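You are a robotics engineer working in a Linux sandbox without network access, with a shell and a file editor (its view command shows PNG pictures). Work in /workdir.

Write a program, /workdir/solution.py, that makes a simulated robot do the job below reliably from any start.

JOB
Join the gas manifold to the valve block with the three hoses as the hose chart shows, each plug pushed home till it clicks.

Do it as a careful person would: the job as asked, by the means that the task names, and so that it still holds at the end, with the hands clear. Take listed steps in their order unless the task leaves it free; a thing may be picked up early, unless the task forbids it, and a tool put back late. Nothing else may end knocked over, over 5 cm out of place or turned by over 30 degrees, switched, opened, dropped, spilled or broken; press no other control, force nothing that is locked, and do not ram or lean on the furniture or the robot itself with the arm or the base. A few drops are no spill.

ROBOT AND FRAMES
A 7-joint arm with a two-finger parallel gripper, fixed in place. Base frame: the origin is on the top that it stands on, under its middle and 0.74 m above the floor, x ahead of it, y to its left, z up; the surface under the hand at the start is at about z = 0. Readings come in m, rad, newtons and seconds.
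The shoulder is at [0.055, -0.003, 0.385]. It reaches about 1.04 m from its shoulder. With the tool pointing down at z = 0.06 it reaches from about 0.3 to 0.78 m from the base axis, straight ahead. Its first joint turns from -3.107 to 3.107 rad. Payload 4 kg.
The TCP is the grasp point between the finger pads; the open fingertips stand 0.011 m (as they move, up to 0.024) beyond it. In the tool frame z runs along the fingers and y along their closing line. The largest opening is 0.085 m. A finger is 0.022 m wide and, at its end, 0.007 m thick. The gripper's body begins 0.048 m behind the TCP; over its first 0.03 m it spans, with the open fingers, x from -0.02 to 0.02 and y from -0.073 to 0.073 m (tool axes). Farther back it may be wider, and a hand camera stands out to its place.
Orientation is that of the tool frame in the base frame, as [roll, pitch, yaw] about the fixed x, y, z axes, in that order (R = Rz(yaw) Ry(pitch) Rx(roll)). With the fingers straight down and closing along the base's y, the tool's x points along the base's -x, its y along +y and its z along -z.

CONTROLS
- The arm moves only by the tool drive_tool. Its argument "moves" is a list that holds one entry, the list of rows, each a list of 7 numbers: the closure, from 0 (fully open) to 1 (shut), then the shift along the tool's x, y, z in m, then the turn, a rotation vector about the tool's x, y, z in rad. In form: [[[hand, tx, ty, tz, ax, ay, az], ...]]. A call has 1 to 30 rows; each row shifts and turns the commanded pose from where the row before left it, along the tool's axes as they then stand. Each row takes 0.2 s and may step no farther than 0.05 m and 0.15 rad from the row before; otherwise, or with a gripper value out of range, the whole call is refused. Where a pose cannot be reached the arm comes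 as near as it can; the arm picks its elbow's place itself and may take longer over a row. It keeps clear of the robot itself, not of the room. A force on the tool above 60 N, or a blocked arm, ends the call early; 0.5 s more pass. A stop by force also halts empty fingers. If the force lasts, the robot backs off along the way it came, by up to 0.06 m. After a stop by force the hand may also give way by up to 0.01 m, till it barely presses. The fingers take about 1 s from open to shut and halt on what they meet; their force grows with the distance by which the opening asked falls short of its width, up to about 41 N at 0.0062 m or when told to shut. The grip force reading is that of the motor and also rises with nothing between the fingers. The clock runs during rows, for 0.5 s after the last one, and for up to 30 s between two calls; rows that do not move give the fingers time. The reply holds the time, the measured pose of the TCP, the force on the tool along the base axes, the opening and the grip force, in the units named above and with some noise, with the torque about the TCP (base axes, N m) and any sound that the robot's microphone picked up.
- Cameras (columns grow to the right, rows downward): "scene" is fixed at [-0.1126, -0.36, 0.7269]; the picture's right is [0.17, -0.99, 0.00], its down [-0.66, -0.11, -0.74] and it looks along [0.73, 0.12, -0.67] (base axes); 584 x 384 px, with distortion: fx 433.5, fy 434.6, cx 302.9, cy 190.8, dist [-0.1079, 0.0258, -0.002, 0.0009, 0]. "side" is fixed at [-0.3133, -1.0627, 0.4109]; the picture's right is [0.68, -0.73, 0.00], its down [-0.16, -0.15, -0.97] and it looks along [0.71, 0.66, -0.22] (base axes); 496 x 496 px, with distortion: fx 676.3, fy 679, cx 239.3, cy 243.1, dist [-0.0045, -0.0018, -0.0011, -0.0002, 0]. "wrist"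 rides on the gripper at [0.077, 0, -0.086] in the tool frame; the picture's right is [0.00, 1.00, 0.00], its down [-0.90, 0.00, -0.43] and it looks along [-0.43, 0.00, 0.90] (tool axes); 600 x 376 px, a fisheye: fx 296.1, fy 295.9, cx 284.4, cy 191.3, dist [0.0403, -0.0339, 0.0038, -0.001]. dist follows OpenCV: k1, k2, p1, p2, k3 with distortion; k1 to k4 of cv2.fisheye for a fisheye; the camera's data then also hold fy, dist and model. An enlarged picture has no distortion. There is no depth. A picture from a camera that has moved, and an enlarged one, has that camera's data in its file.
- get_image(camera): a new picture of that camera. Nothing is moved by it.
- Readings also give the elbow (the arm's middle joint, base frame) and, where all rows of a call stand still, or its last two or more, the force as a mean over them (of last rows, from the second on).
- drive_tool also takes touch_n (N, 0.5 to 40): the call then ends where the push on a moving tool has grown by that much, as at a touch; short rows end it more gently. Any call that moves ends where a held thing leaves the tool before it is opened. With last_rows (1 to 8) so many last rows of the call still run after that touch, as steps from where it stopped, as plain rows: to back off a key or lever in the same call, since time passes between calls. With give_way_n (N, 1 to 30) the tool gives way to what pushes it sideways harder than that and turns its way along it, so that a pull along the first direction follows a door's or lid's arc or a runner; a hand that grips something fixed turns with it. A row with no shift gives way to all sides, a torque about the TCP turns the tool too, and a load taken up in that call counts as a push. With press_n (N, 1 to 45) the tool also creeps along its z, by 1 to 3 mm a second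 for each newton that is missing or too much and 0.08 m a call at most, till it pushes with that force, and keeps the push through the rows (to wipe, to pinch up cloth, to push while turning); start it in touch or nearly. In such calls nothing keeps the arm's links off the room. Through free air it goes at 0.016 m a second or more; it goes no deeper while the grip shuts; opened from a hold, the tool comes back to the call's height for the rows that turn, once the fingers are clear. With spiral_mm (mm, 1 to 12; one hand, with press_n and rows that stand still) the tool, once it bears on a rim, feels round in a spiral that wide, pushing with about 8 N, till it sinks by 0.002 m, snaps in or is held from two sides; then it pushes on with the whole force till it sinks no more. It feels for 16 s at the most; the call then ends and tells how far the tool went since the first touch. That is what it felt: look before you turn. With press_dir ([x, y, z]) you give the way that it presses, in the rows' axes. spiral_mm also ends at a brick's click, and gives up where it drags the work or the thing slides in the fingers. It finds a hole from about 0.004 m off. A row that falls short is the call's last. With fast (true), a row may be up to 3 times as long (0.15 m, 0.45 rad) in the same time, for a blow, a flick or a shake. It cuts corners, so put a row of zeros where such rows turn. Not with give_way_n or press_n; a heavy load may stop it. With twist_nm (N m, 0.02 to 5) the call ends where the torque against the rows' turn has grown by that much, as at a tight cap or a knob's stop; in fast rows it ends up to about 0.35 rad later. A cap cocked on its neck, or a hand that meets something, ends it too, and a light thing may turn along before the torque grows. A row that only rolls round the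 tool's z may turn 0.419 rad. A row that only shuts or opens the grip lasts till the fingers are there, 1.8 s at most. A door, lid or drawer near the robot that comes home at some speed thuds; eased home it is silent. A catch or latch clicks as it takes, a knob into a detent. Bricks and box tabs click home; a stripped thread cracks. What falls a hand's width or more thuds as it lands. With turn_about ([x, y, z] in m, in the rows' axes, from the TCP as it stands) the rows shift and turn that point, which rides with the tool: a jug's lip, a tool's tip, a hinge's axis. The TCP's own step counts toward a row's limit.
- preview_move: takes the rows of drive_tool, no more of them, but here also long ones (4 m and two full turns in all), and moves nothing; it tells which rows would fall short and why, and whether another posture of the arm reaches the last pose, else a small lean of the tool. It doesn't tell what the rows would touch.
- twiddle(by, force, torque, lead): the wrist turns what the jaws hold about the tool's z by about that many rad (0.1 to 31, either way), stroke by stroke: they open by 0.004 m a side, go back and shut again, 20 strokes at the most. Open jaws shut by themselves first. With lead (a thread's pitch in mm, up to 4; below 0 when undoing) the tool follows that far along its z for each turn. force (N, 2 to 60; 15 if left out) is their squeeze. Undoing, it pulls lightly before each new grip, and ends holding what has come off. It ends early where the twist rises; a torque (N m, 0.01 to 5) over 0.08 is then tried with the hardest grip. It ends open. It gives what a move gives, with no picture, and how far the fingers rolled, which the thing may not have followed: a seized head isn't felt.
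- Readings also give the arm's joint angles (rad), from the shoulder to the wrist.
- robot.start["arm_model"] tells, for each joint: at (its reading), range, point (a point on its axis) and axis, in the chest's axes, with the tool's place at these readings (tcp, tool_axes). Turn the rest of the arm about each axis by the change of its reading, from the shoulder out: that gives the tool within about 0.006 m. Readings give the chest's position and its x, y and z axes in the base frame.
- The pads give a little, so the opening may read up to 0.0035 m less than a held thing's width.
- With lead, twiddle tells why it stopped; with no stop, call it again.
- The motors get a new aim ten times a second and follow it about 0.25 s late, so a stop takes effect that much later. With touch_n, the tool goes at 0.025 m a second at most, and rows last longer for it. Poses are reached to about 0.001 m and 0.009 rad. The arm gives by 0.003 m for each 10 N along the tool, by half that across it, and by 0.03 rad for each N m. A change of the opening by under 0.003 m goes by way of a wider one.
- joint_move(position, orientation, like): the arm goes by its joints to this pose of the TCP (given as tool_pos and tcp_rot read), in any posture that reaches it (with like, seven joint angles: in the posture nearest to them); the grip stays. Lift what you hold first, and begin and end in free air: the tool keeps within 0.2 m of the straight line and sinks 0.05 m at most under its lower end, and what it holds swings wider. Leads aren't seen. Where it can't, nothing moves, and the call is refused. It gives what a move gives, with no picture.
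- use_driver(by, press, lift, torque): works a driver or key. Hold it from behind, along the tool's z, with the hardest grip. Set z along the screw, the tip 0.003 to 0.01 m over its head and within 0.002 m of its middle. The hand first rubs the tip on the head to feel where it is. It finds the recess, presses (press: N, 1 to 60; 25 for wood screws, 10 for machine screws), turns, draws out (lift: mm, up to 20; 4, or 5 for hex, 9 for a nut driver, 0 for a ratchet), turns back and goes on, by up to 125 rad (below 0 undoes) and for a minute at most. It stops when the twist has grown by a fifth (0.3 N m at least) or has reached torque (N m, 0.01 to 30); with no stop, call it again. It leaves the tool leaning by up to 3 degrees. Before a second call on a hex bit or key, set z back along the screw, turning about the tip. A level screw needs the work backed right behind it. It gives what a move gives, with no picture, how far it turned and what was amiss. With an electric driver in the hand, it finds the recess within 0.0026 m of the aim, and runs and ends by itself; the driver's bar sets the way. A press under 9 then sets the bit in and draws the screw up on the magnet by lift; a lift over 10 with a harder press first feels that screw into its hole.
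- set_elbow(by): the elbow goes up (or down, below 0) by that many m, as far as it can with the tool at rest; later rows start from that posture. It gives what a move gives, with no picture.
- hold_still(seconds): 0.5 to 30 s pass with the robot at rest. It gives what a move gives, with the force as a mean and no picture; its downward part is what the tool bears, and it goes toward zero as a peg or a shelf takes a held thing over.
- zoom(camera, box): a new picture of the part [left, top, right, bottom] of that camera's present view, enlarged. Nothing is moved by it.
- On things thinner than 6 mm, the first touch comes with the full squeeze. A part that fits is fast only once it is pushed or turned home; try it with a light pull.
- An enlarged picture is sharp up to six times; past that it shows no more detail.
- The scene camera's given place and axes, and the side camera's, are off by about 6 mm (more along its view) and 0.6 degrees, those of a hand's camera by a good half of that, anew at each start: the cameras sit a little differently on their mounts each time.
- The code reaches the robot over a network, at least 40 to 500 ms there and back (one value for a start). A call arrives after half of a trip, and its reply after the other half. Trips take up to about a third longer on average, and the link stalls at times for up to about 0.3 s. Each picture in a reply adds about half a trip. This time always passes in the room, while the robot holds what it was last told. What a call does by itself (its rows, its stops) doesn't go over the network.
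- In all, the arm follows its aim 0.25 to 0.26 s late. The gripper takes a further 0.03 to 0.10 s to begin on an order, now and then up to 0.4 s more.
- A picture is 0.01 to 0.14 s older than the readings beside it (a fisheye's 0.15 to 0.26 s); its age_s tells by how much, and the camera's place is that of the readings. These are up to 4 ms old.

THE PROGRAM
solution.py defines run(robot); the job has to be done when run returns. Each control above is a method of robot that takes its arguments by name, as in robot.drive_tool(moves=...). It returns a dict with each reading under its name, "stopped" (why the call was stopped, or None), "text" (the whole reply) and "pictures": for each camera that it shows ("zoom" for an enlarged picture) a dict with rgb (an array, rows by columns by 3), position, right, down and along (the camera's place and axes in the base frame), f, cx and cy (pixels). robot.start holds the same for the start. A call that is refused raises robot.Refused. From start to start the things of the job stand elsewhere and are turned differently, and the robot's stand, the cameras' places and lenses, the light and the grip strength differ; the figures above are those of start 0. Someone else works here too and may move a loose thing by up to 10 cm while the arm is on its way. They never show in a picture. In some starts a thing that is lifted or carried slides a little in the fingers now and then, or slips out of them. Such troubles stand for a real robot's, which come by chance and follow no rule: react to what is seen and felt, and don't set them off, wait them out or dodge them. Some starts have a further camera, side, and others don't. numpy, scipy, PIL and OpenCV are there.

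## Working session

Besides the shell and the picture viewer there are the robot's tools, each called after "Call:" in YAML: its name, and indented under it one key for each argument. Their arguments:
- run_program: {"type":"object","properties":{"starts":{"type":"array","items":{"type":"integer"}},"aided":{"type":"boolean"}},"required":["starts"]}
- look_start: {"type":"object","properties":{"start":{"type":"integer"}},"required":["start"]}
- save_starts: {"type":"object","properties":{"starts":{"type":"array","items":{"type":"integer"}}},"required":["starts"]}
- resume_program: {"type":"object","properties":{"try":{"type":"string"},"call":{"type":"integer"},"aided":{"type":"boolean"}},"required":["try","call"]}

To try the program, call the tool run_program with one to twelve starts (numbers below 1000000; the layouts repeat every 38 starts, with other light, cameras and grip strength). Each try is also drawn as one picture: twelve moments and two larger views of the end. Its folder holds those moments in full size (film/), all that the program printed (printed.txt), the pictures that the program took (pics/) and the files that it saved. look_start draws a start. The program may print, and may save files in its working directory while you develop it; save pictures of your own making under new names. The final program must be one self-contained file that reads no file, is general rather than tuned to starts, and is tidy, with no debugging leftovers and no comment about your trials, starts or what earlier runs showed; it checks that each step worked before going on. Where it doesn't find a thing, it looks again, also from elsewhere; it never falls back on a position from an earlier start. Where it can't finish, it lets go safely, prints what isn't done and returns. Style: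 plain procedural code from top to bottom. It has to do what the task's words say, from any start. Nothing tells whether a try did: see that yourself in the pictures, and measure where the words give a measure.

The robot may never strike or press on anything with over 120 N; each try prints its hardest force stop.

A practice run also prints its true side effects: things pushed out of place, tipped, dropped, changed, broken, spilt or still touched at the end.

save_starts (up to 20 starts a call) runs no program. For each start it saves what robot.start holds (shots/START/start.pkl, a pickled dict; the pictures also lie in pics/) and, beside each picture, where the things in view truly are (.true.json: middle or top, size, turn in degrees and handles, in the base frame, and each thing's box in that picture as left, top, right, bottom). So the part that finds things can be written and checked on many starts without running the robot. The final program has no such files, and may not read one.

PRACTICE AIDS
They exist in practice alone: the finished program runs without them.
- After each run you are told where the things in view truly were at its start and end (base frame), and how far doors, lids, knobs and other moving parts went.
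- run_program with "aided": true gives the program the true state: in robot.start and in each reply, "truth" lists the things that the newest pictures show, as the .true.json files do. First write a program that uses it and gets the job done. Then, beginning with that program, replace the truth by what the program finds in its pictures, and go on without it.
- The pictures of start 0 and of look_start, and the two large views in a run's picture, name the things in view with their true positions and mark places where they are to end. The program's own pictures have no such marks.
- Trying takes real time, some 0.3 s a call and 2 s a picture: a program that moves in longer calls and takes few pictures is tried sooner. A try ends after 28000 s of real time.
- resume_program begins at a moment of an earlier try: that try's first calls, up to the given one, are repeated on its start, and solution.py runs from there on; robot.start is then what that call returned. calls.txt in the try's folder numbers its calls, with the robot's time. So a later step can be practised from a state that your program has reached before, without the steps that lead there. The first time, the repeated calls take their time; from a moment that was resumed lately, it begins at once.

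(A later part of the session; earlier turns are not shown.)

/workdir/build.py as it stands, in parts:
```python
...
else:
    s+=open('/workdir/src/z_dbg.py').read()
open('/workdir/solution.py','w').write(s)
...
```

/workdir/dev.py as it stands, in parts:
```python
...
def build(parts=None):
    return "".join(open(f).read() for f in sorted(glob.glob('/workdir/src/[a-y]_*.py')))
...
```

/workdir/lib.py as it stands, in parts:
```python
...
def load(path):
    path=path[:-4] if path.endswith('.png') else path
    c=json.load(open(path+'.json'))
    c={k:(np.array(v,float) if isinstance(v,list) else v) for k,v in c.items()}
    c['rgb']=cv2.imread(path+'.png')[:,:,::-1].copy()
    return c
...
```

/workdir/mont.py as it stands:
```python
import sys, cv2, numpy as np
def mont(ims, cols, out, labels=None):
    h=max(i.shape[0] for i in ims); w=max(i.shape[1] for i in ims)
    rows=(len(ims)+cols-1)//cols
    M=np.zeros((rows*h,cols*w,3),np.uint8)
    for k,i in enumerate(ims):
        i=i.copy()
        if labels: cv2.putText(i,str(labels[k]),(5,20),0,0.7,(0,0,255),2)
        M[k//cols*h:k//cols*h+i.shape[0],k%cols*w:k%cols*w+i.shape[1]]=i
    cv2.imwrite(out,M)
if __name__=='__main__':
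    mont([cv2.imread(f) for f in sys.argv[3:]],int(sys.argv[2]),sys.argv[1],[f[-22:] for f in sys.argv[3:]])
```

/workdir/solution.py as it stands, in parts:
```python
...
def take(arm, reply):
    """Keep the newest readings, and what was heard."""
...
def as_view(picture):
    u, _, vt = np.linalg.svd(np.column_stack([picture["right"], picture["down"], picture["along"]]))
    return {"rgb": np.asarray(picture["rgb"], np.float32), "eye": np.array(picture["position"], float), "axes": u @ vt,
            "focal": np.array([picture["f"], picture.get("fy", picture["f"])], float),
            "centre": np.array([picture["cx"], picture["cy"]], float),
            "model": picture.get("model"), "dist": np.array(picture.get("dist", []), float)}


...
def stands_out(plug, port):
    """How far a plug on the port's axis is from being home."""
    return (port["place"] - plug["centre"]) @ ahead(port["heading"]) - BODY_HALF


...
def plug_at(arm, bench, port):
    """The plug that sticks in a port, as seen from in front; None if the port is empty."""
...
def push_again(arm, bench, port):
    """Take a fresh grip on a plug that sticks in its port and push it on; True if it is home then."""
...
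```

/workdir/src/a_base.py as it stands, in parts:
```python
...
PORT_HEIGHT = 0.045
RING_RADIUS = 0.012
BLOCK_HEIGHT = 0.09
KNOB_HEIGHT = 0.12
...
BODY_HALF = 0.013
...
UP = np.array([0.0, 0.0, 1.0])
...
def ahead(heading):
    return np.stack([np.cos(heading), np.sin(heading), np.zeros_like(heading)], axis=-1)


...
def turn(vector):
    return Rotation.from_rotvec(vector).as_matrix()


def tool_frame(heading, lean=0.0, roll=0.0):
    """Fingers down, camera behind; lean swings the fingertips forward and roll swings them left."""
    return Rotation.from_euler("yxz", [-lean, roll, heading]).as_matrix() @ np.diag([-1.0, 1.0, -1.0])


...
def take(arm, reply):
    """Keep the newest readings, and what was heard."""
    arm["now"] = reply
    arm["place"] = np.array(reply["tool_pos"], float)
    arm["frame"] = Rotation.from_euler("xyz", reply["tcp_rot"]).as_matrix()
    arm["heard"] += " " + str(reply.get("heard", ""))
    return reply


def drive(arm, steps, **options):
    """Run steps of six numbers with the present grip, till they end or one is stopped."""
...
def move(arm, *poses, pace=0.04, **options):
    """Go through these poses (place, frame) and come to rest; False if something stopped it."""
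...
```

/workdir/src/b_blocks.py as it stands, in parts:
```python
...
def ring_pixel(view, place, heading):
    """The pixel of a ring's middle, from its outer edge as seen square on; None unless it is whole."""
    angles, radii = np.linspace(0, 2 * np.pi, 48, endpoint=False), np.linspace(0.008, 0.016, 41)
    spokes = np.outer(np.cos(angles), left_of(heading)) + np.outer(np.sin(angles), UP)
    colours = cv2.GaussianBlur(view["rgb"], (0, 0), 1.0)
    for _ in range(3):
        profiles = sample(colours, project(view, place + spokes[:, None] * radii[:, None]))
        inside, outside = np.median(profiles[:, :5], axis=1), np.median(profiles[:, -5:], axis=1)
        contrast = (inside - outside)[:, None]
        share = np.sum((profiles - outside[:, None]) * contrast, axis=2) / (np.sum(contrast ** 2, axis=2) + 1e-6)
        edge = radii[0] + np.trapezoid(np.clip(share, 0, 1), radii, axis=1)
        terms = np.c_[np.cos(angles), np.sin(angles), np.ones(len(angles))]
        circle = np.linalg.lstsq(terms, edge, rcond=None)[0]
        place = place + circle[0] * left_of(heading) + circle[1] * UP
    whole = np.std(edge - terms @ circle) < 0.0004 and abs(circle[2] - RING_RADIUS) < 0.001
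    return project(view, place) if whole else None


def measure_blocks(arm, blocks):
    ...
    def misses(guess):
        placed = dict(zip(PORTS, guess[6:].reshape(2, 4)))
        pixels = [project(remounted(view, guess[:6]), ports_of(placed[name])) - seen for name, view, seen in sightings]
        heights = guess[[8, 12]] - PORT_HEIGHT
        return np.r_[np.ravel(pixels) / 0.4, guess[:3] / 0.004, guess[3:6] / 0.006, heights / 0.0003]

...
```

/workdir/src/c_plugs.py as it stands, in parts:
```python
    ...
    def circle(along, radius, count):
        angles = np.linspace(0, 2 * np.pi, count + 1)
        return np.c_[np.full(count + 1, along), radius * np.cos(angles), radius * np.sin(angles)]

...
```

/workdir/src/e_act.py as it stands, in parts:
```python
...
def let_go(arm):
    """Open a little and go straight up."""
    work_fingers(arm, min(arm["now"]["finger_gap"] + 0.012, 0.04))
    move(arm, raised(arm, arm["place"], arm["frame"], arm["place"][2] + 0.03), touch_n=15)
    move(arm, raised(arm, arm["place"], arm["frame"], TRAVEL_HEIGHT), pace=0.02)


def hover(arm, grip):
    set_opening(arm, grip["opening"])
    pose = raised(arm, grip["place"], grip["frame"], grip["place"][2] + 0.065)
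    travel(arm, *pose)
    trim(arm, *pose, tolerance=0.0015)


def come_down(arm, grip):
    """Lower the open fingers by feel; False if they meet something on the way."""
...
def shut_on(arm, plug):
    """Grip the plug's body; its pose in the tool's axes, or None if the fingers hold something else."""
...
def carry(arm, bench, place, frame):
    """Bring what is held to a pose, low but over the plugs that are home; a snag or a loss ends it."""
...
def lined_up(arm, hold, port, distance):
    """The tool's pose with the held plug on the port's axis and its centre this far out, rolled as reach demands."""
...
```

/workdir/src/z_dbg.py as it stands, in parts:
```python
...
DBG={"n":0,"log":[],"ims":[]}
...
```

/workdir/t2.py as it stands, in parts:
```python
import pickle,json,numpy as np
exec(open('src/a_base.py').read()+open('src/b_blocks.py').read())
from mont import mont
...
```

View /workdir/v/a.png

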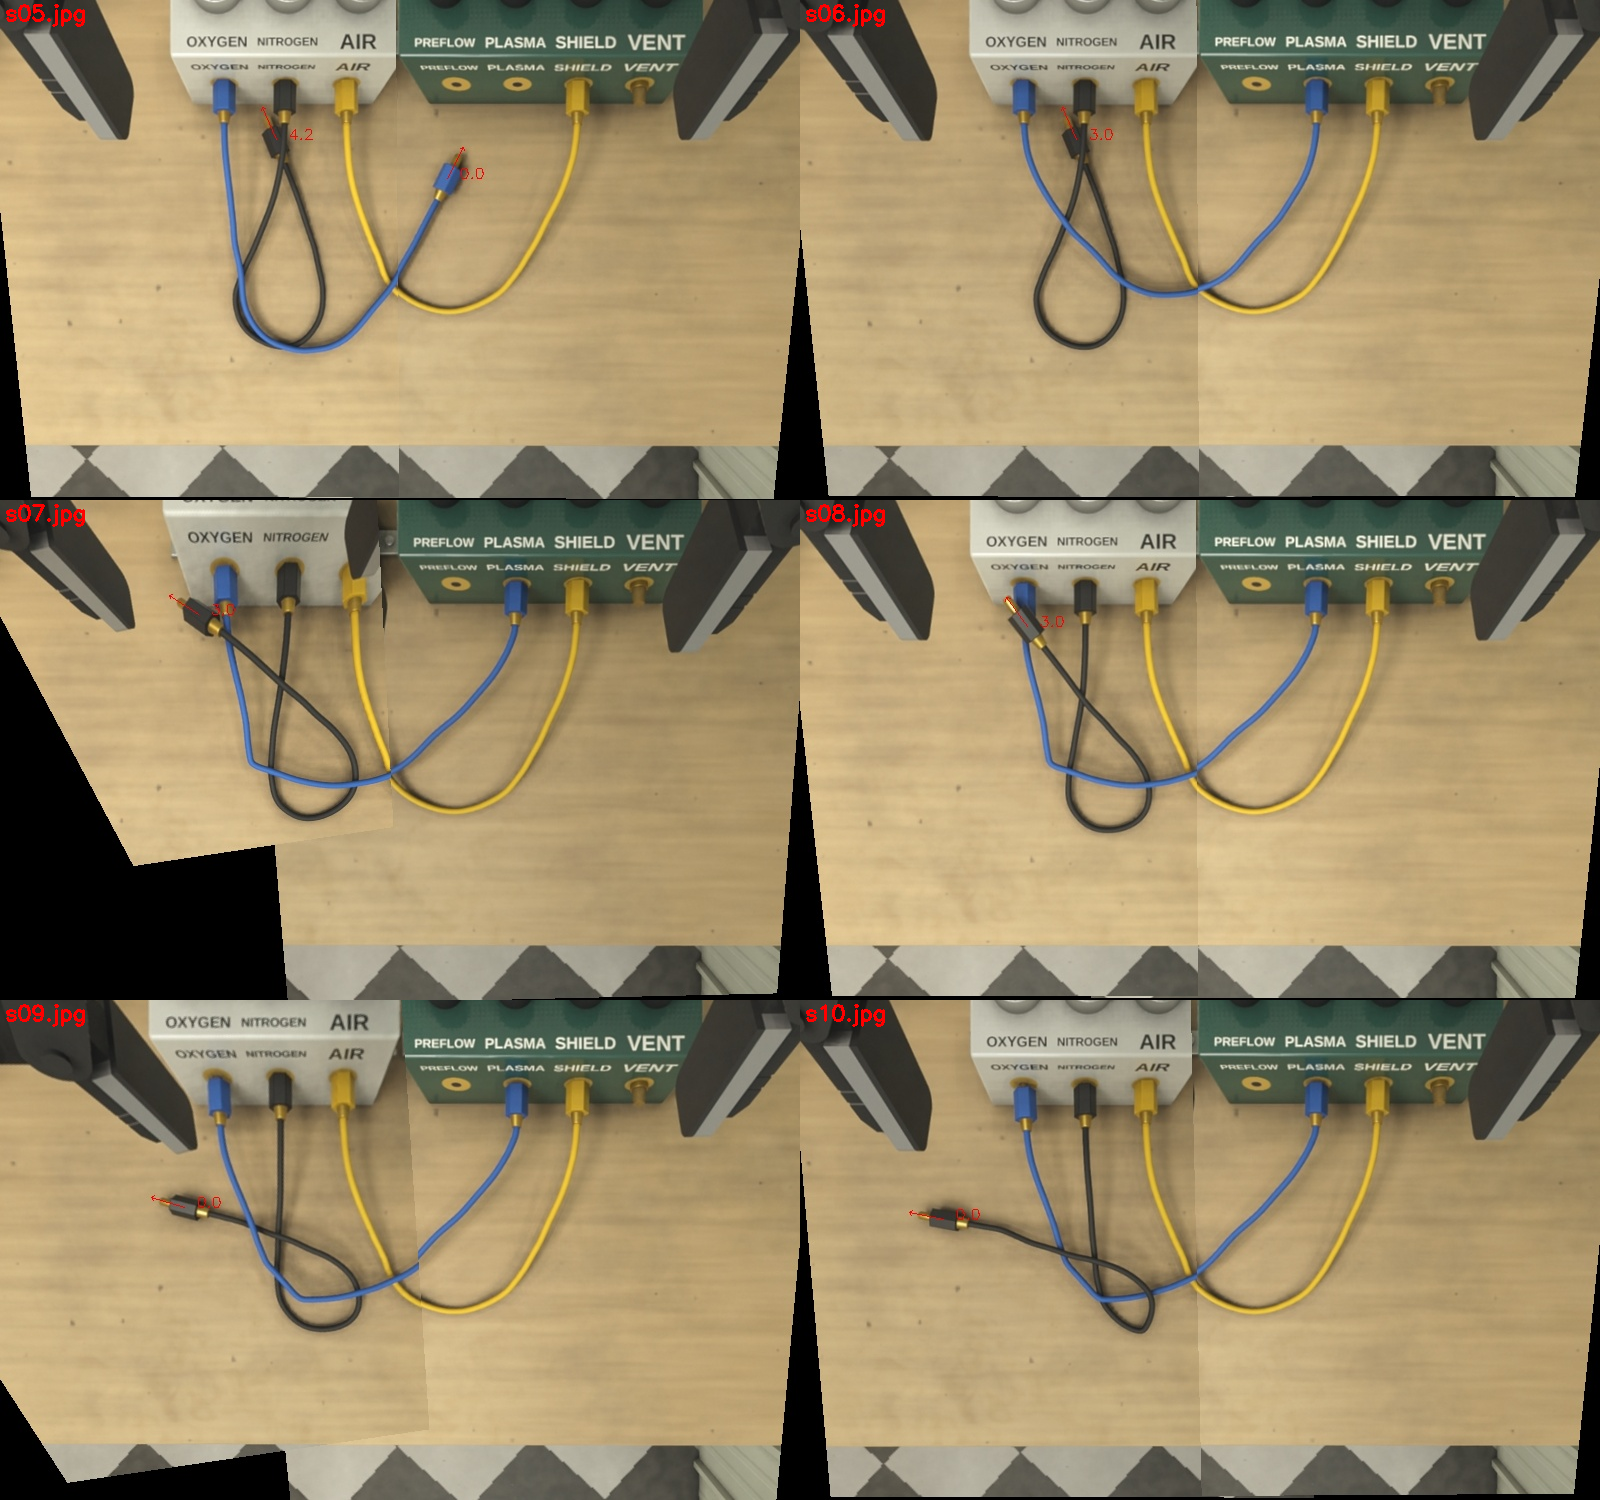

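```bash
cd /workdir && python3 - <<'E'
import re
p='src/a_base.py'; s=open(p).read()
s=s.replace('''    arm["heard"] += " " + str(reply.get("heard", ""))
''','''    arm["heard"] += " " + str(reply.get("heard", ""))
    dbg_reply(reply)  #DBG
''')
s=s.replace("RING_RADIUS = 0.012\n","RING_RADIUS = 0.0125\n")
open(p,'w').write(s)
p='src/b_blocks.py'; s=open(p).read()
s=s.replace("abs(circle[2] - RING_RADIUS) < 0.001","abs(circle[2] - RING_RADIUS) < 0.002").replace("np.linspace(0.008, 0.016, 41)","np.linspace(0.0085, 0.0165, 41)")
s=s.replace("guess[:3] / 0.004,","guess[:3] / [0.004, 0.004, 0.008],")
open(p,'w').write(s)
open('src/z_dbg.py','a').write('''
def dbg_reply(r):
    t=r.get("text","")
    open("replies.txt","a").write("%.1f p%s f%s g%.4f j%s | %s | %s\\n"%(r["time_s"],np.round(r["tool_pos"],3).tolist(),np.round(r["force"],0).tolist(),r["finger_gap"],np.round(r["joint angles"],2).tolist(),r.get("heard",""),r.get("stopped")))
    if r.get("heard") or "short" in t or (r.get("stopped") and "sank" not in r["stopped"]):
        open("log.txt","a").write("   %.0f * %s | %s | f%.0f %s\\n"%(r["time_s"],r.get("heard",""),str(r.get("stopped"))[:70],np.linalg.norm(r["force"]),t[t.find("short")-40:t.find("short")+100].replace("\\n"," ") if "short" in t else ""))
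''')
E
grep -n ' 52[0-9]\.\| 53[0-9]\.\| 54[0-2]\.' runs/011_start7/calls.txt; grep -n ' 46[0-9]\.\| 4[789][0-9]\.\| 50[0-9]\.\| 51[0-2]\.' runs/011_start1/calls.txt | cut -d: -f2 | paste - - - -
```

```text
321:321 520.0 s drive_tool
322:322 520.8 s drive_tool
323:323 520.9 s zoom
324:324 523.7 s drive_tool
325:325 524.7 s drive_tool
326:326 525.8 s drive_tool
327:327 526.8 s drive_tool
328:328 528.4 s drive_tool
329:329 529.4 s drive_tool
330:330 530.6 s drive_tool
331:331 540.4 s drive_tool
332:332 541.2 s drive_tool
333:333 541.3 s zoom
274 461.8 s drive_tool	275 462.6 s drive_tool	276 462.6 s zoom	277 465.4 s drive_tool
278 466.4 s drive_tool	279 467.4 s drive_tool	280 469.1 s drive_tool	281 470.0 s drive_tool
282 471.2 s drive_tool	283 489.3 s drive_tool	284 490.1 s drive_tool	285 490.1 s zoom
286 493.2 s drive_tool	287 494.2 s drive_tool	288 495.2 s drive_tool	289 496.2 s drive_tool
290 499.8 s drive_tool	291 501.2 s drive_tool	292 503.1 s drive_tool	293 504.7 s drive_tool
294 507.1 s drive_tool	295 507.9 s drive_tool	296 508.0 s zoom	297 511.7 s drive_tool
298 512.5 s drive_tool	299 512.5 s zoom		
```

```bash
cd /workdir && cat > mk.py <<'E'
"""python3 mk.py runs/NNN_startS body.py : a practice solution that goes on from a resumed moment with that try's bench."""
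import sys,pickle,base64,glob,subprocess
from dev import *
d,body=sys.argv[1:3]
log,bench,a=pickle.load(open(d+'/data.pkl','rb'))
s=int(d.split('start')[1])
st=pickle.load(open(f'shots/{s}/start.pkl','rb'))
lens=as_view(st['pictures']['wrist']); fr=Rotation.from_euler('xyz',st['tcp_rot']).as_matrix()
lens=dict(lens,axes=fr.T@lens['axes'],rgb=np.zeros(lens['rgb'].shape,np.uint8))
import zlib
blob=base64.b64encode(zlib.compress(pickle.dumps((bench,a,lens)))).decode()
src=build()+open('src/z_dbg.py').read()+f'''
def resumed(robot,grip,home):
    import base64,zlib
    bench,a,lens=pickle.loads(zlib.decompress(base64.b64decode("{blob}")))
    arm=dict(a,robot=robot,grip=grip,heard="",lens=lens); DBG["arm"]=arm; DBG["bench"]=bench; take(arm,robot.start)
    bench["views"]=[]; bench["failures"]=[]
    for p,h in zip(bench["ports"],home): p["home"]=bool(h)
    return arm,bench
'''+open(body).read()
open('solution.py','w').write(src); compile(src,'s','exec')
E
ls shots/1 shots/7; cat > v/b1.py <<'E'
def run(robot):
    arm,bench=resumed(robot,0.5,[1]*6)
    print(robot.start["text"])
    port=bench["ports"][0]
    plug=plug_at(arm,bench,port); print(stands_out(plug,port))
    print(push_again(arm,bench,port))
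    plug=plug_at(arm,bench,port); print(stands_out(plug,port))
    print(open("replies.txt").read())
E
python3 mk.py runs/011_start1 v/b1.py
```

```text
shots/1:
pics
start.pkl

shots/7:
pics
start.pkl
```

Call:
resume_program:
  try: "011_start1"
  call: 293

```text
start 1: the program ran to its end; ended at 554 s after 23 calls; force stops 2, the hardest at 62 N; side effects: none; picture: runs/012_start1/film.png
truly, at the start (base frame, m): blue hose middle [0.721, -0.338, 0.004]; blue plug middle [0.689, -0.197, 0.009], turned -7.0 degrees; blue plug middle [0.788, -0.21, 0.009], turned -7.0 degrees; black hose middle [0.256, -0.313, 0.004]; black plug middle [0.282, -0.171, 0.009], turned -31.0 degrees; black plug middle [0.368, -0.222, 0.009], turned -31.0 degrees; yellow hose middle [0.506, -0.313, 0.004]; yellow plug middle [0.514, -0.169, 0.009], turned -23.0 degrees; yellow plug middle [0.606, -0.209, 0.009], turned -23.0 degrees; hose chart middle [0.504, 0.09, 0.161], turned -3.0 degrees
truly, at the end (base frame, m): blue hose middle [0.515, -0.258, 0.03]; blue plug middle [0.385, -0.141, 0.044], turned -1.0 degrees; blue plug middle [0.674, -0.144, 0.045], turned -2.0 degrees; black hose middle [0.528, -0.273, 0.03]; black plug middle [0.44, -0.144, 0.044], turned 0.0 degrees; black plug middle [0.62, -0.142, 0.045], turned 0.0 degrees; yellow hose middle [0.612, -0.266, 0.023]; yellow plug middle [0.495, -0.141, 0.045], turned 0.0 degrees; yellow plug middle [0.729, -0.142, 0.045], turned -2.0 degrees; hose chart middle [0.504, 0.09, 0.161], turned -3.0 degrees
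1.0, 0.0, 0.0], [0.0, 1.0, 0.0], [0.0, 0.0, 1.0]]
stops so far: 2, the hardest at 62 N
0.007272787297649954
False
0.0009098613227006714
504.7 p[0.619, -0.15, 0.156] f[0.0, -1.0, 0.0] g0.0309 j[-0.58, 0.98, -0.51, 1.25, 0.32, 1.03, -1.48] |  | None
507.1 p[0.385, -0.164, 0.146] f[1.0, -0.0, -0.0] g0.0426 j[-0.72, 0.61, -0.37, 2.12, 0.51, 0.49, -1.61] |  | None
507.9 p[0.385, -0.164, 0.146] f[-0.0, -0.0, 1.0] g0.0426 j[-0.72, 0.61, -0.37, 2.12, 0.51, 0.49, -1.61] |  | None
512.2 p[0.384, -0.161, 0.149] f[0.0, -1.0, 1.0] g0.0426 j[-0.7, 0.59, -0.36, 2.13, 0.51, 0.48, -1.62] |  | None
513.0 p[0.384, -0.161, 0.149] f[-1.0, 0.0, -0.0] g0.0426 j[-0.7, 0.59, -0.36, 2.13, 0.51, 0.48, -1.62] |  | None
517.5 p[0.383, -0.16, 0.123] f[-1.0, -0.0, 0.0] g0.0338 j[-1.07, 0.82, -0.6, 1.97, 0.3, 0.65, -1.24] |  | None
518.5 p[0.384, -0.162, 0.122] f[-0.0, -0.0, -0.0] g0.0338 j[-1.07, 0.83, -0.6, 1.97, 0.3, 0.65, -1.24] |  | None
521.0 p[0.384, -0.16, 0.079] f[0.0, 1.0, 0.0] g0.0338 j[-1.02, 0.91, -0.53, 1.97, 0.34, 0.54, -1.24] |  | None
521.9 p[0.384, -0.163, 0.079] f[-0.0, -0.0, 1.0] g0.0338 j[-1.04, 0.92, -0.55, 1.97, 0.36, 0.55, -1.26] |  | None
522.9 p[0.384, -0.162, 0.079] f[0.0, 0.0, 0.0] g0.0338 j[-1.04, 0.92, -0.55, 1.97, 0.37, 0.55, -1.26] |  | None
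524.6 p[0.383, -0.16, 0.056] f[0.0, 1.0, 1.0] g0.0338 j[-1.01, 0.96, -0.51, 1.97, 0.38, 0.49, -1.26] |  | None
525.5 p[0.384, -0.162, 0.057] f[1.0, -0.0, -1.0] g0.0338 j[-1.02, 0.96, -0.51, 1.97, 0.38, 0.5, -1.26] |  | None
526.5 p[0.384, -0.162, 0.057] f[0.0, -0.0, 0.0] g0.0338 j[-1.02, 0.96, -0.51, 1.97, 0.38, 0.5, -1.26] |  | None
527.5 p[0.385, -0.162, 0.057] f[-0.0, 1.0, -0.0] g0.0338 j[-1.01, 0.96, -0.51, 1.96, 0.38, 0.5, -1.26] |  | None
528.7 p[0.385, -0.162, 0.057] f[1.0, -3.0, -0.0] g0.0208 j[-1.01, 0.96, -0.51, 1.96, 0.38, 0.5, -1.26] |  | None
546.0 p[0.386, -0.156, 0.058] f[-3.0, -9.0, 4.0] g0.0204 j[-0.96, 0.95, -0.47, 1.97, 0.32, 0.49, -1.23] |  | None
547.4 p[0.386, -0.156, 0.058] f[1.0, -1.0, 1.0] g0.0328 j[-0.96, 0.95, -0.47, 1.97, 0.32, 0.49, -1.23] |  | None
549.4 p[0.385, -0.151, 0.086] f[1.0, 0.0, 0.0] g0.0328 j[-0.99, 0.88, -0.51, 1.98, 0.28, 0.55, -1.21] |  | None
550.9 p[0.385, -0.151, 0.154] f[-0.0, -1.0, 0.0] g0.0328 j[-1.05, 0.74, -0.6, 1.96, 0.21, 0.71, -1.2] |  | None
552.7 p[0.384, -0.161, 0.15] f[-0.0, -0.0, -0.0] g0.0328 j[-0.66, 0.58, -0.3, 2.13, 0.43, 0.48, -1.55] |  | None
553.5 p[0.384, -0.161, 0.15] f[0.0, -1.0, 0.0] g0.0328 j[-0.66, 0.58, -0.3, 2.13, 0.43, 0.48, -1.55] |  | None
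```

```bash
cd /workdir && cat > v/b1.py <<'E'
def run(robot):
    arm,bench=resumed(robot,0.5,[1]*6)
    for port in bench["ports"][:3]:
        plug=plug_at(arm,bench,port); print(port["name"],stands_out(plug,port))
        level = tool_frame(port["heading"], 0.3)
        hold = {"centre": level.T @ (0.011 * ahead(port["heading"]) - 0.012 * UP), "axes": level.T @ turn(port["heading"] * UP)}
        place, frame = lined_up(arm, hold, port, BODY_HALF + stands_out(plug, port))
        grip = {"place": place, "frame": frame, "opening": 0.034}
        hover(arm, grip); come_down(arm, grip); shut_on(arm, plug)
        a=ahead(port["heading"]); p0=arm["place"].copy(); way=arm["frame"].T@a
        def say(t):
            r=arm["now"]; print("  ",t,"%.1f mm  F %.1f"%((arm["place"]-p0)@a*1000,np.array(r["force"])@a),r.get("heard",""),str(r["stopped"])[:40])
        for k in range(14):
            drive(arm,[np.r_[way*0.001,0,0,0]]+[np.zeros(6)]*2); say("in")
            if np.array(arm["now"]["force"])@a<-24: break
        for k in range(14):
            drive(arm,[np.r_[-way*0.001,0,0,0]]+[np.zeros(6)]*2); say("out")
            if np.array(arm["now"]["force"])@a>14: break
        let_go(arm)
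        plug=plug_at(arm,bench,port); print(plug and stands_out(plug,port))
E
python3 mk.py runs/011_start1 v/b1.py
```

```text
(no output)
```

Call:
resume_program:
  try: "011_start1"
  call: 293

```text
start 1: the program ran to its end; ended at 679 s after 132 calls; force stops 0; side effects: none; picture: runs/013_start1/film.png
truly, at the start (base frame, m): blue hose middle [0.721, -0.338, 0.004]; blue plug middle [0.689, -0.197, 0.009], turned -7.0 degrees; blue plug middle [0.788, -0.21, 0.009], turned -7.0 degrees; black hose middle [0.256, -0.313, 0.004]; black plug middle [0.282, -0.171, 0.009], turned -31.0 degrees; black plug middle [0.368, -0.222, 0.009], turned -31.0 degrees; yellow hose middle [0.506, -0.313, 0.004]; yellow plug middle [0.514, -0.169, 0.009], turned -23.0 degrees; yellow plug middle [0.606, -0.209, 0.009], turned -23.0 degrees; hose chart middle [0.504, 0.09, 0.161], turned -3.0 degrees
truly, at the end (base frame, m): blue hose middle [0.515, -0.258, 0.03]; blue plug middle [0.385, -0.142, 0.044], turned -1.0 degrees; blue plug middle [0.674, -0.144, 0.045], turned -2.0 degrees; black hose middle [0.526, -0.271, 0.03]; black plug middle [0.44, -0.141, 0.044], turned -1.0 degrees; black plug middle [0.62, -0.142, 0.045], turned 0.0 degrees; yellow hose middle [0.612, -0.266, 0.023]; yellow plug middle [0.495, -0.141, 0.045], turned 0.0 degrees; yellow plug middle [0.729, -0.142, 0.045], turned -2.0 degrees; hose chart middle [0.504, 0.09, 0.161], turned -3.0 degrees
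OXYGEN 0.007028852818743889
   in 0.1 mm  F -3.5  None
   in 0.1 mm  F -5.0  None
   in 0.2 mm  F -7.1  None
   in 0.6 mm  F -8.8  None
   in 0.8 mm  F -8.6  None
   in 1.4 mm  F -9.5  None
   in 1.9 mm  F -11.3  None
   in 1.9 mm  F -12.2  None
   in 4.5 mm  F -9.4  None
   in 5.7 mm  F -10.5  None
   in 5.8 mm  F -10.8  None
   in 5.9 mm  F -13.5  None
   in 5.9 mm  F -14.8  None
   in 6.0 mm  F -16.1  None
   out 6.0 mm  F -12.5  None
   out 6.0 mm  F -12.4  None
   out 5.9 mm  F -10.9  None
   out 5.9 mm  F -9.2  None
   out 5.9 mm  F -7.4  None
   out 5.8 mm  F -3.1  None
   out 5.8 mm  F -5.6  None
   out 5.8 mm  F -3.3  None
   out 5.7 mm  F -1.2  None
   out 5.6 mm  F 0.1  None
   out 5.6 mm  F 2.7  None
   out 5.6 mm  F 3.1  None
   out 5.5 mm  F 6.8  None
   out 5.5 mm  F 5.8  None
0.0010258940050763034
NITROGEN 0.003787741144088459
   in 0.0 mm  F -2.2  None
   in -0.0 mm  F -3.3  None
   in -0.0 mm  F -5.0  None
   in -0.0 mm  F -6.0  None
   in 0.1 mm  F -6.7  None
   in 0.1 mm  F -9.0  None
   in 1.4 mm  F -9.7  None
   in 2.2 mm  F -9.0  None
   in 3.1 mm  F -8.3  None
   in 3.1 mm  F -10.4  None
   in 3.2 mm  F -11.9  None
   in 3.3 mm  F -14.1  None
   in 3.3 mm  F -15.0  None
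   in 3.4 mm  F -15.9  None
   out 3.4 mm  F -15.3  None
   out 3.4 mm  F -13.8  None
   out 3.4 mm  F -11.6  None
   out 3.3 mm  F -10.2  None
   out 3.3 mm  F -7.8  None
   out 3.3 mm  F -6.7  None
   out 3.3 mm  F -6.9  None
   out 3.2 mm  F -4.3  None
   out 3.2 mm  F -4.2  None
   out 3.2 mm  F -2.7  None
   out 3.1 mm  F -0.4  None
   out 3.1 mm  F 1.8  None
   out 3.0 mm  F 3.0  None
   out 2.9 mm  F 5.3  None
0.0005048358701534861
AIR 0.00032940457179351547
   in 0.0 mm  F -0.4  None
   in 0.0 mm  F -3.0  None
   in 0.1 mm  F -4.3  None
   in 0.1 mm  F -6.0  None
   in 0.2 mm  F -8.3  None
   in 0.2 mm  F -8.0  None
   in 0.3 mm  F -9.7  None
   in 0.4 mm  F -10.6  None
   in 0.4 mm  F -12.1  None
   in 0.4 mm  F -13.1  None
   in 0.4 mm  F -13.8  None
   in 0.4 mm  F -15.2  None
   in 0.5 mm  F -17.5  None
   in 0.5 mm  F -18.3  None
   out 0.5 mm  F -16.7  None
   out 0.5 mm  F -16.6  None
   out 0.5 mm  F -14.5  None
   out 0.5 mm  F -14.3  None
   out 0.5 mm  F -12.4  None
   out 0.4 mm  F -10.7  None
   out 0.4 mm  F -9.6  None
   out 0.4 mm  F -8.5  None
   out 0.4 mm  F -7.5  None
   out 0.4 mm  F -6.6  None
   out 0.4 mm  F -5.4  None
   out 0.4 mm  F -3.0  None
   out 0.4 mm  F -1.3  None
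   out 0.4 mm  F -0.7  None
0.00023880114555910846
```

```bash
cd /workdir && cat > v/b1.py <<'E'
def run(robot):
    arm,bench=resumed(robot,0.5,[1]*6)
    for port,far in ((bench["ports"][2],0.005),(bench["ports"][0],0.012)):
        plug=plug_at(arm,bench,port); print(port["name"],stands_out(plug,port))
        level = tool_frame(port["heading"], 0.3)
        hold = {"centre": level.T @ (0.011 * ahead(port["heading"]) - 0.012 * UP), "axes": level.T @ turn(port["heading"] * UP)}
        place, frame = lined_up(arm, hold, port, BODY_HALF + stands_out(plug, port))
        grip = {"place": place, "frame": frame, "opening": 0.034}
        hover(arm, grip); come_down(arm, grip); shut_on(arm, plug)
        a=ahead(port["heading"]); p0=arm["place"]+a*stands_out(plug,port); way=arm["frame"].T@a
        out=[]
        def say(t):
            r=arm["now"]; out.append("%.1f/%.0f%s"%((p0-arm["place"])@a*1000,np.array(r["force"])@a," "+str(r["heard"]) if r.get("heard") else ""))
        for k in range(30):
            drive(arm,[np.r_[-way*0.002,0,0,0]]+[np.zeros(6)]*2); say("out")
            if (p0-arm["place"])@a>far: break
        print(" out",*out,sep="  "); out.clear()
        for k in range(40):
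            drive(arm,[np.r_[way*0.002,0,0,0]]+[np.zeros(6)]*2); say("in")
            if np.array(arm["now"]["force"])@a<-27: break
        print(" in",*out,sep="  "); out.clear()
        for k in range(30):
            drive(arm,[np.r_[-way*0.002,0,0,0]]+[np.zeros(6)]*2); say("out")
            if (p0-arm["place"])@a>0.003: break
        print(" out",*out,sep="  "); out.clear()
        for k in range(40):
            drive(arm,[np.r_[way*0.002,0,0,0]]+[np.zeros(6)]*2); say("in")
            if np.array(arm["now"]["force"])@a<-27: break
        print(" in",*out,sep="  "); out.clear()
        let_go(arm)
        plug=plug_at(arm,bench,port); print(plug and stands_out(plug,port))
E
python3 mk.py runs/011_start1 v/b1.py
```

```text
(no output)
```

Call:
resume_program:
  try: "011_start1"
  call: 293

```text
start 1: the program ran to its end; ended at 678 s after 137 calls; force stops 0; side effects: none; picture: runs/014_start1/film.png
truly, at the start (base frame, m): blue hose middle [0.721, -0.338, 0.004]; blue plug middle [0.689, -0.197, 0.009], turned -7.0 degrees; blue plug middle [0.788, -0.21, 0.009], turned -7.0 degrees; black hose middle [0.256, -0.313, 0.004]; black plug middle [0.282, -0.171, 0.009], turned -31.0 degrees; black plug middle [0.368, -0.222, 0.009], turned -31.0 degrees; yellow hose middle [0.506, -0.313, 0.004]; yellow plug middle [0.514, -0.169, 0.009], turned -23.0 degrees; yellow plug middle [0.606, -0.209, 0.009], turned -23.0 degrees; hose chart middle [0.504, 0.09, 0.161], turned -3.0 degrees
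truly, at the end (base frame, m): blue hose middle [0.514, -0.258, 0.031]; blue plug middle [0.385, -0.141, 0.045], turned 0.0 degrees; blue plug middle [0.674, -0.144, 0.045], turned -2.0 degrees; black hose middle [0.528, -0.273, 0.03]; black plug middle [0.44, -0.144, 0.044], turned 0.0 degrees; black plug middle [0.62, -0.142, 0.045], turned 0.0 degrees; yellow hose middle [0.611, -0.266, 0.023]; yellow plug middle [0.495, -0.141, 0.045], turned 0.0 degrees; yellow plug middle [0.729, -0.142, 0.045], turned -2.0 degrees; hose chart middle [0.504, 0.09, 0.161], turned -3.0 degrees
AIR 0.0006498658668522162
 out  0.7/2  0.8/4  0.8/7  0.9/9  3.1/9  11.9/-0 pop
 in  11.8/-1  10.8/-3  9.6/-5  7.1/-5  6.6/-5  5.8/-7  5.3/-11  4.6/-11  4.3/-13  0.7/-11 snap  0.6/-13  0.5/-14  0.5/-16  0.4/-20  0.3/-21  0.3/-25  -0.2/-28
 out  -0.4/-25  -0.3/-23  -0.3/-21  -0.3/-17  -0.3/-14  -0.2/-13  -0.2/-10  0.0/-6  0.1/-5  0.1/-2  0.2/-0  0.2/2  0.4/6  0.3/8  1.5/9  3.3/9
 in  3.3/7  3.3/5  3.2/1  3.2/-2  3.5/-3  3.5/-7  3.5/-7  2.0/-9  -0.3/-10  -0.3/-12  -0.4/-15  -0.5/-17  -0.4/-19  -0.6/-21  -0.7/-24  -0.3/-26  -1.0/-29
0.0005061174119619389
OXYGEN 0.006680658523113394
 out  6.7/1  7.3/5  12.5/0 pop
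 in  11.4/-3  10.0/-3  7.9/-3  7.4/-5  6.1/-7  5.7/-8  5.0/-11  4.6/-12  1.4/-9 snap  1.0/-13  0.6/-17  0.6/-19  0.5/-23  0.4/-26  0.1/-28
 out  -0.0/-26  0.1/-20  0.1/-19  0.1/-16  0.2/-11  0.3/-10  0.2/-6  0.3/-3  0.4/-3  0.5/2  0.6/4  0.6/7  0.9/10  2.8/10  12.3/1 pop
 in  11.3/-1  10.2/-3  7.8/-2  6.7/-5  6.2/-6  5.3/-8  4.9/-10  4.2/-11  0.4/-9 snap  0.2/-11  0.1/-16  -0.0/-17  -0.0/-21  -0.2/-24  -0.2/-26  -0.5/-28
0.0005166060630512389
```

```bash
cd /workdir && cat > v/b1.py <<'E'
def run(robot):
    arm,bench=resumed(robot,1.0,[1,1,1,0,1,1])
    print(robot.start["text"])
    hold={"centre":np.array([-0.002,0,0.0135]),"axes":tool_frame(0,0.2).T}
    goal=lined_up(arm,hold,bench["ports"][3],0.058)
    print(carry(arm,bench,*goal), arm["place"]-goal[0])
    print(arm["now"]["text"])
    print(list(arm["now"].keys()))
E
python3 mk.py runs/011_start7 v/b1.py; python3 -c "
import pickle
s=pickle.load(open('shots/7/start.pkl','rb')); print(s['arm_model'])"
```

```text
{'at': [0.29444, 0.66218, 0.92241, 1.42367, -0.5311, 1.3158, -2.48325], 'range': [[-3.05433, 3.05433], [-2.19911, 2.19911], [-3.05433, 3.05433], [0.03491, 2.53073], [-3.05433, 3.05433], [-2.04204, 2.04204], [-3.05433, 3.05433]], 'point': [[0.06, 0.0, -0.1283], [0.0616, -0.0051, 0.0], [0.1872, 0.0263, 0.1659], [0.3137, 0.0687, 0.3287], [0.4761, -0.0498, 0.2732], [0.5573, -0.1124, 0.2465], [0.5575, -0.1122, 0.079]], 'axis': [[0.0, 0.0, 1.0], [-0.2901, 0.957, 0.0], [-0.5884, -0.1784, -0.7886], [0.4263, 0.7603, -0.4901], [-0.7659, 0.5917, 0.2517], [0.6114, 0.7913, 0.0002], [-0.0005, 0.0002, 1.0]], 'slides': [False, False, False, False, False, False, False], 'tcp': [0.5576, -0.1123, -0.063], 'tool_axes': [[-1.0, -0.0005, -0.0005], [-0.0005, 1.0, -0.0002], [0.0005, -0.0002, -1.0]]}
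```

Call:
resume_program:
  try: "011_start7"
  call: 330

```text
start 7: the program ran to its end; ended at 541 s after 1 calls; force stops 0; side effects: gh black b is still touched; picture: runs/015_start7/film.png
truly, at the start (base frame, m): blue hose middle [0.667, 0.346, 0.004]; blue plug middle [0.578, 0.46, 0.009], turned 18.0 degrees; blue plug middle [0.673, 0.49, 0.009], turned 18.0 degrees; black hose middle [0.453, 0.097, 0.004]; black plug middle [0.323, 0.16, 0.009], turned 44.0 degrees; black plug middle [0.395, 0.229, 0.009], turned 44.0 degrees; yellow hose middle [0.634, 0.26, 0.006]; yellow plug middle [0.493, 0.303, 0.009], turned 55.0 degrees; yellow plug middle [0.559, 0.382, 0.009], turned 51.0 degrees
truly, at the end (base frame, m): blue hose middle [0.522, 0.298, 0.025]; blue plug middle [0.337, 0.279, 0.045], turned 46.0 degrees; blue plug middle [0.541, 0.483, 0.045], turned 43.0 degrees; black hose middle [0.516, 0.245, 0.041]; black plug middle [0.376, 0.317, 0.045], turned 45.0 degrees; black plug middle [0.456, 0.316, 0.085], turned 89.0 degrees; yellow hose middle [0.591, 0.357, 0.023]; yellow plug middle [0.417, 0.355, 0.045], turned 47.0 degrees; yellow plug middle [0.58, 0.522, 0.045], turned 43.0 degrees; hose chart middle [0.332, 0.613, 0.161], turned 48.0 degrees
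time_s: 530.6
tool_pos: [0.374, 0.1848, 0.0262]
tcp_rot: [3.138, 0.204, 0.585]
force: [0.6, -0.2, -0.1]
mean force: [0.02, -0.27, 0.34]
wrist_torque: [-0.03, 0.01, -0.01]
finger_gap: 0.0209
grip_force: 25.1
joint angles: [1.33, 1.656, 1.513, 1.948, 1.662, -1.62, -1.932]
elbow: [0.1734, 0.4033, 0.3416]
joints allow a turn about the tool's z of: [1.047, -5.061]
chest position: [-0.0001, -0.0, 0.3847]
chest axes: [[1.0, 0.0, 0.0], [0.0, 1.0, 0.0], [0.0, 0.0, 1.0]]
True [-0.07268122 -0.09384859  0.04140054]
time_s: 540.7
tool_pos: [0.4662, 0.3143, 0.0991]
tcp_rot: [-3.135, 0.202, -0.19]
force: [0.3, 0.8, -0.5]
wrist_torque: [0.04, 0.03, 0.02]
finger_gap: 0.0209
grip_force: 24.8
joint angles: [1.196, 1.513, 1.583, 1.475, 1.637, -1.792, -3.051]
elbow: [0.2242, 0.3879, 0.4045]
out of reach, approached as far as the arm can: row 9 (row 9: joint 7 at its end (1 is at the shoulder); short by 0.007 m and 0.035 rad)
joints allow a turn about the tool's z of: [0.0, -6.109]
chest position: [-0.0001, -0.0, 0.3847]
chest axes: [[1.0, 0.0, 0.0], [0.0, 1.0, 0.0], [0.0, 0.0, 1.0]]
['stopped', 'text', 'time_s', 'tool_pos', 'tcp_rot', 'force', 'wrist_torque', 'finger_gap', 'grip_force', 'joint angles', 'elbow', 'out of reach, approached as far as the arm can', "joints allow a turn about the tool's z of", 'chest position', 'chest axes', 'pictures']
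```

```bash
cd /workdir && cat > v/b1.py <<'E'
def run(robot):
    arm,bench=resumed(robot,1.0,[1,1,1,0,1,1])
    move(arm,(arm["place"]+0.07*UP,arm["frame"]))
    for k in range(3):
        p=arm["place"].copy(); t=arm["now"]["time_s"]
        r=take(arm,robot.set_elbow(by=0.5))
        print(r["time_s"]-t,arm["place"]-p,r["joint angles"],r["elbow"],r["stopped"],[k for k in r if k not in robot.start])
    print(r["text"])
    hold={"centre":np.array([-0.002,0,0.0135]),"axes":tool_frame(0,0.2).T}
    goal=lined_up(arm,hold,bench["ports"][3],0.058)
    print(carry(arm,bench,*goal), arm["place"]-goal[0])
    print(arm["now"]["text"])
E
python3 mk.py runs/011_start7 v/b1.py
```

```text
(no output)
```

Call:
resume_program:
  try: "011_start7"
  call: 330

```text
start 7: the program crashed; ended at 532 s after 2 calls; force stops 0; side effects: gh black b is still touched; picture: runs/016_start7/film.png
truly, at the start (base frame, m): blue hose middle [0.667, 0.346, 0.004]; blue plug middle [0.578, 0.46, 0.009], turned 18.0 degrees; blue plug middle [0.673, 0.49, 0.009], turned 18.0 degrees; black hose middle [0.453, 0.097, 0.004]; black plug middle [0.323, 0.16, 0.009], turned 44.0 degrees; black plug middle [0.395, 0.229, 0.009], turned 44.0 degrees; yellow hose middle [0.634, 0.26, 0.006]; yellow plug middle [0.493, 0.303, 0.009], turned 55.0 degrees; yellow plug middle [0.559, 0.382, 0.009], turned 51.0 degrees
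truly, at the end (base frame, m): blue hose middle [0.522, 0.298, 0.025]; blue plug middle [0.337, 0.279, 0.045], turned 46.0 degrees; blue plug middle [0.541, 0.483, 0.045], turned 43.0 degrees; black hose middle [0.473, 0.228, 0.046]; black plug middle [0.376, 0.317, 0.045], turned 45.0 degrees; black plug middle [0.364, 0.177, 0.082], turned 133.0 degrees; yellow hose middle [0.591, 0.357, 0.023]; yellow plug middle [0.417, 0.355, 0.045], turned 47.0 degrees; yellow plug middle [0.58, 0.522, 0.045], turned 43.0 degrees; hose chart middle [0.332, 0.613, 0.161], turned 48.0 degrees
Traceback (most recent call last):
  File "solution.py", line 1159, in run
    r=take(arm,robot.set_elbow(by=0.5))
               ~~~~~~~~~~~~~~~^^^^^^^^
Refused: 0.5 is not a number from -0.4 to 0.4
```

```bash
cd /workdir && sed -i 's/by=0.5/by=0.4/' v/b1.py && python3 mk.py runs/011_start7 v/b1.py
```

```text
(no output)
```

Call:
resume_program:
  try: "011_start7"
  call: 330

```text
start 7: the program ran to its end; ended at 545 s after 5 calls; force stops 0; side effects: gh black b is still touched; picture: runs/017_start7/film.png
truly, at the start (base frame, m): blue hose middle [0.667, 0.346, 0.004]; blue plug middle [0.578, 0.46, 0.009], turned 18.0 degrees; blue plug middle [0.673, 0.49, 0.009], turned 18.0 degrees; black hose middle [0.453, 0.097, 0.004]; black plug middle [0.323, 0.16, 0.009], turned 44.0 degrees; black plug middle [0.395, 0.229, 0.009], turned 44.0 degrees; yellow hose middle [0.634, 0.26, 0.006]; yellow plug middle [0.493, 0.303, 0.009], turned 55.0 degrees; yellow plug middle [0.559, 0.382, 0.009], turned 51.0 degrees
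truly, at the end (base frame, m): blue hose middle [0.522, 0.298, 0.025]; blue plug middle [0.337, 0.279, 0.045], turned 46.0 degrees; blue plug middle [0.541, 0.483, 0.045], turned 43.0 degrees; black hose middle [0.516, 0.244, 0.041]; black plug middle [0.376, 0.317, 0.045], turned 45.0 degrees; black plug middle [0.458, 0.316, 0.084], turned 89.0 degrees; yellow hose middle [0.591, 0.357, 0.023]; yellow plug middle [0.417, 0.355, 0.045], turned 47.0 degrees; yellow plug middle [0.58, 0.522, 0.045], turned 43.0 degrees; hose chart middle [0.332, 0.613, 0.161], turned 48.0 degrees
3.6000000000000227 [ 0.0001  0.0005 -0.0002] [0.754, 0.792, 0.321, 1.943, 2.798, -0.67, -2.761] [0.283, 0.2013, 0.6806] None ['out of reach, approached as far as the arm can']
1.2999999999999545 [ 0.0002 -0.0002  0.    ] [0.623, 0.778, 0.131, 1.937, 3.007, -0.641, -2.96] [0.3004, 0.1694, 0.6843] None ['out of reach, approached as far as the arm can']
0.900000000000091 [-0.0002  0.     -0.0001] [0.625, 0.778, 0.131, 1.937, 3.005, -0.641, -2.96] [0.3039, 0.1675, 0.6863] None ['out of reach, approached as far as the arm can']
time_s: 537.7
tool_pos: [0.3733, 0.183, 0.096]
tcp_rot: [-3.14, 0.206, 0.587]
force: [0.0, 0.2, 0.4]
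wrist_torque: [-0.01, -0.02, -0.01]
finger_gap: 0.0209
grip_force: 25.2
joint angles: [0.625, 0.778, 0.131, 1.937, 3.005, -0.641, -2.96]
elbow: [0.3039, 0.1675, 0.6863]
out of reach, approached as far as the arm can: row 1
chest position: [-0.0001, -0.0, 0.3847]
chest axes: [[1.0, 0.0, 0.0], [0.0, 1.0, 0.0], [0.0, 0.0, 1.0]]
True [-0.07088122 -0.09464859  0.04090054]
time_s: 545.1
tool_pos: [0.468, 0.3135, 0.0986]
tcp_rot: [-3.14, 0.206, -0.192]
force: [0.1, -1.7, -0.3]
wrist_torque: [0.02, 0.01, 0.0]
finger_gap: 0.0204
grip_force: 25.0
joint angles: [1.189, 1.489, 1.548, 1.464, 1.669, -1.761, -3.06]
elbow: [0.2262, 0.3845, 0.4145]
out of reach, approached as far as the arm can: row 8 (row 8: joint 7 at its end (1 is at the shoulder); short by 0.008 m and 0.035 rad)
joints allow a turn about the tool's z of: [0.0, -6.109]
chest position: [-0.0001, -0.0, 0.3847]
chest axes: [[1.0, 0.0, 0.0], [0.0, 1.0, 0.0], [0.0, 0.0, 1.0]]
```

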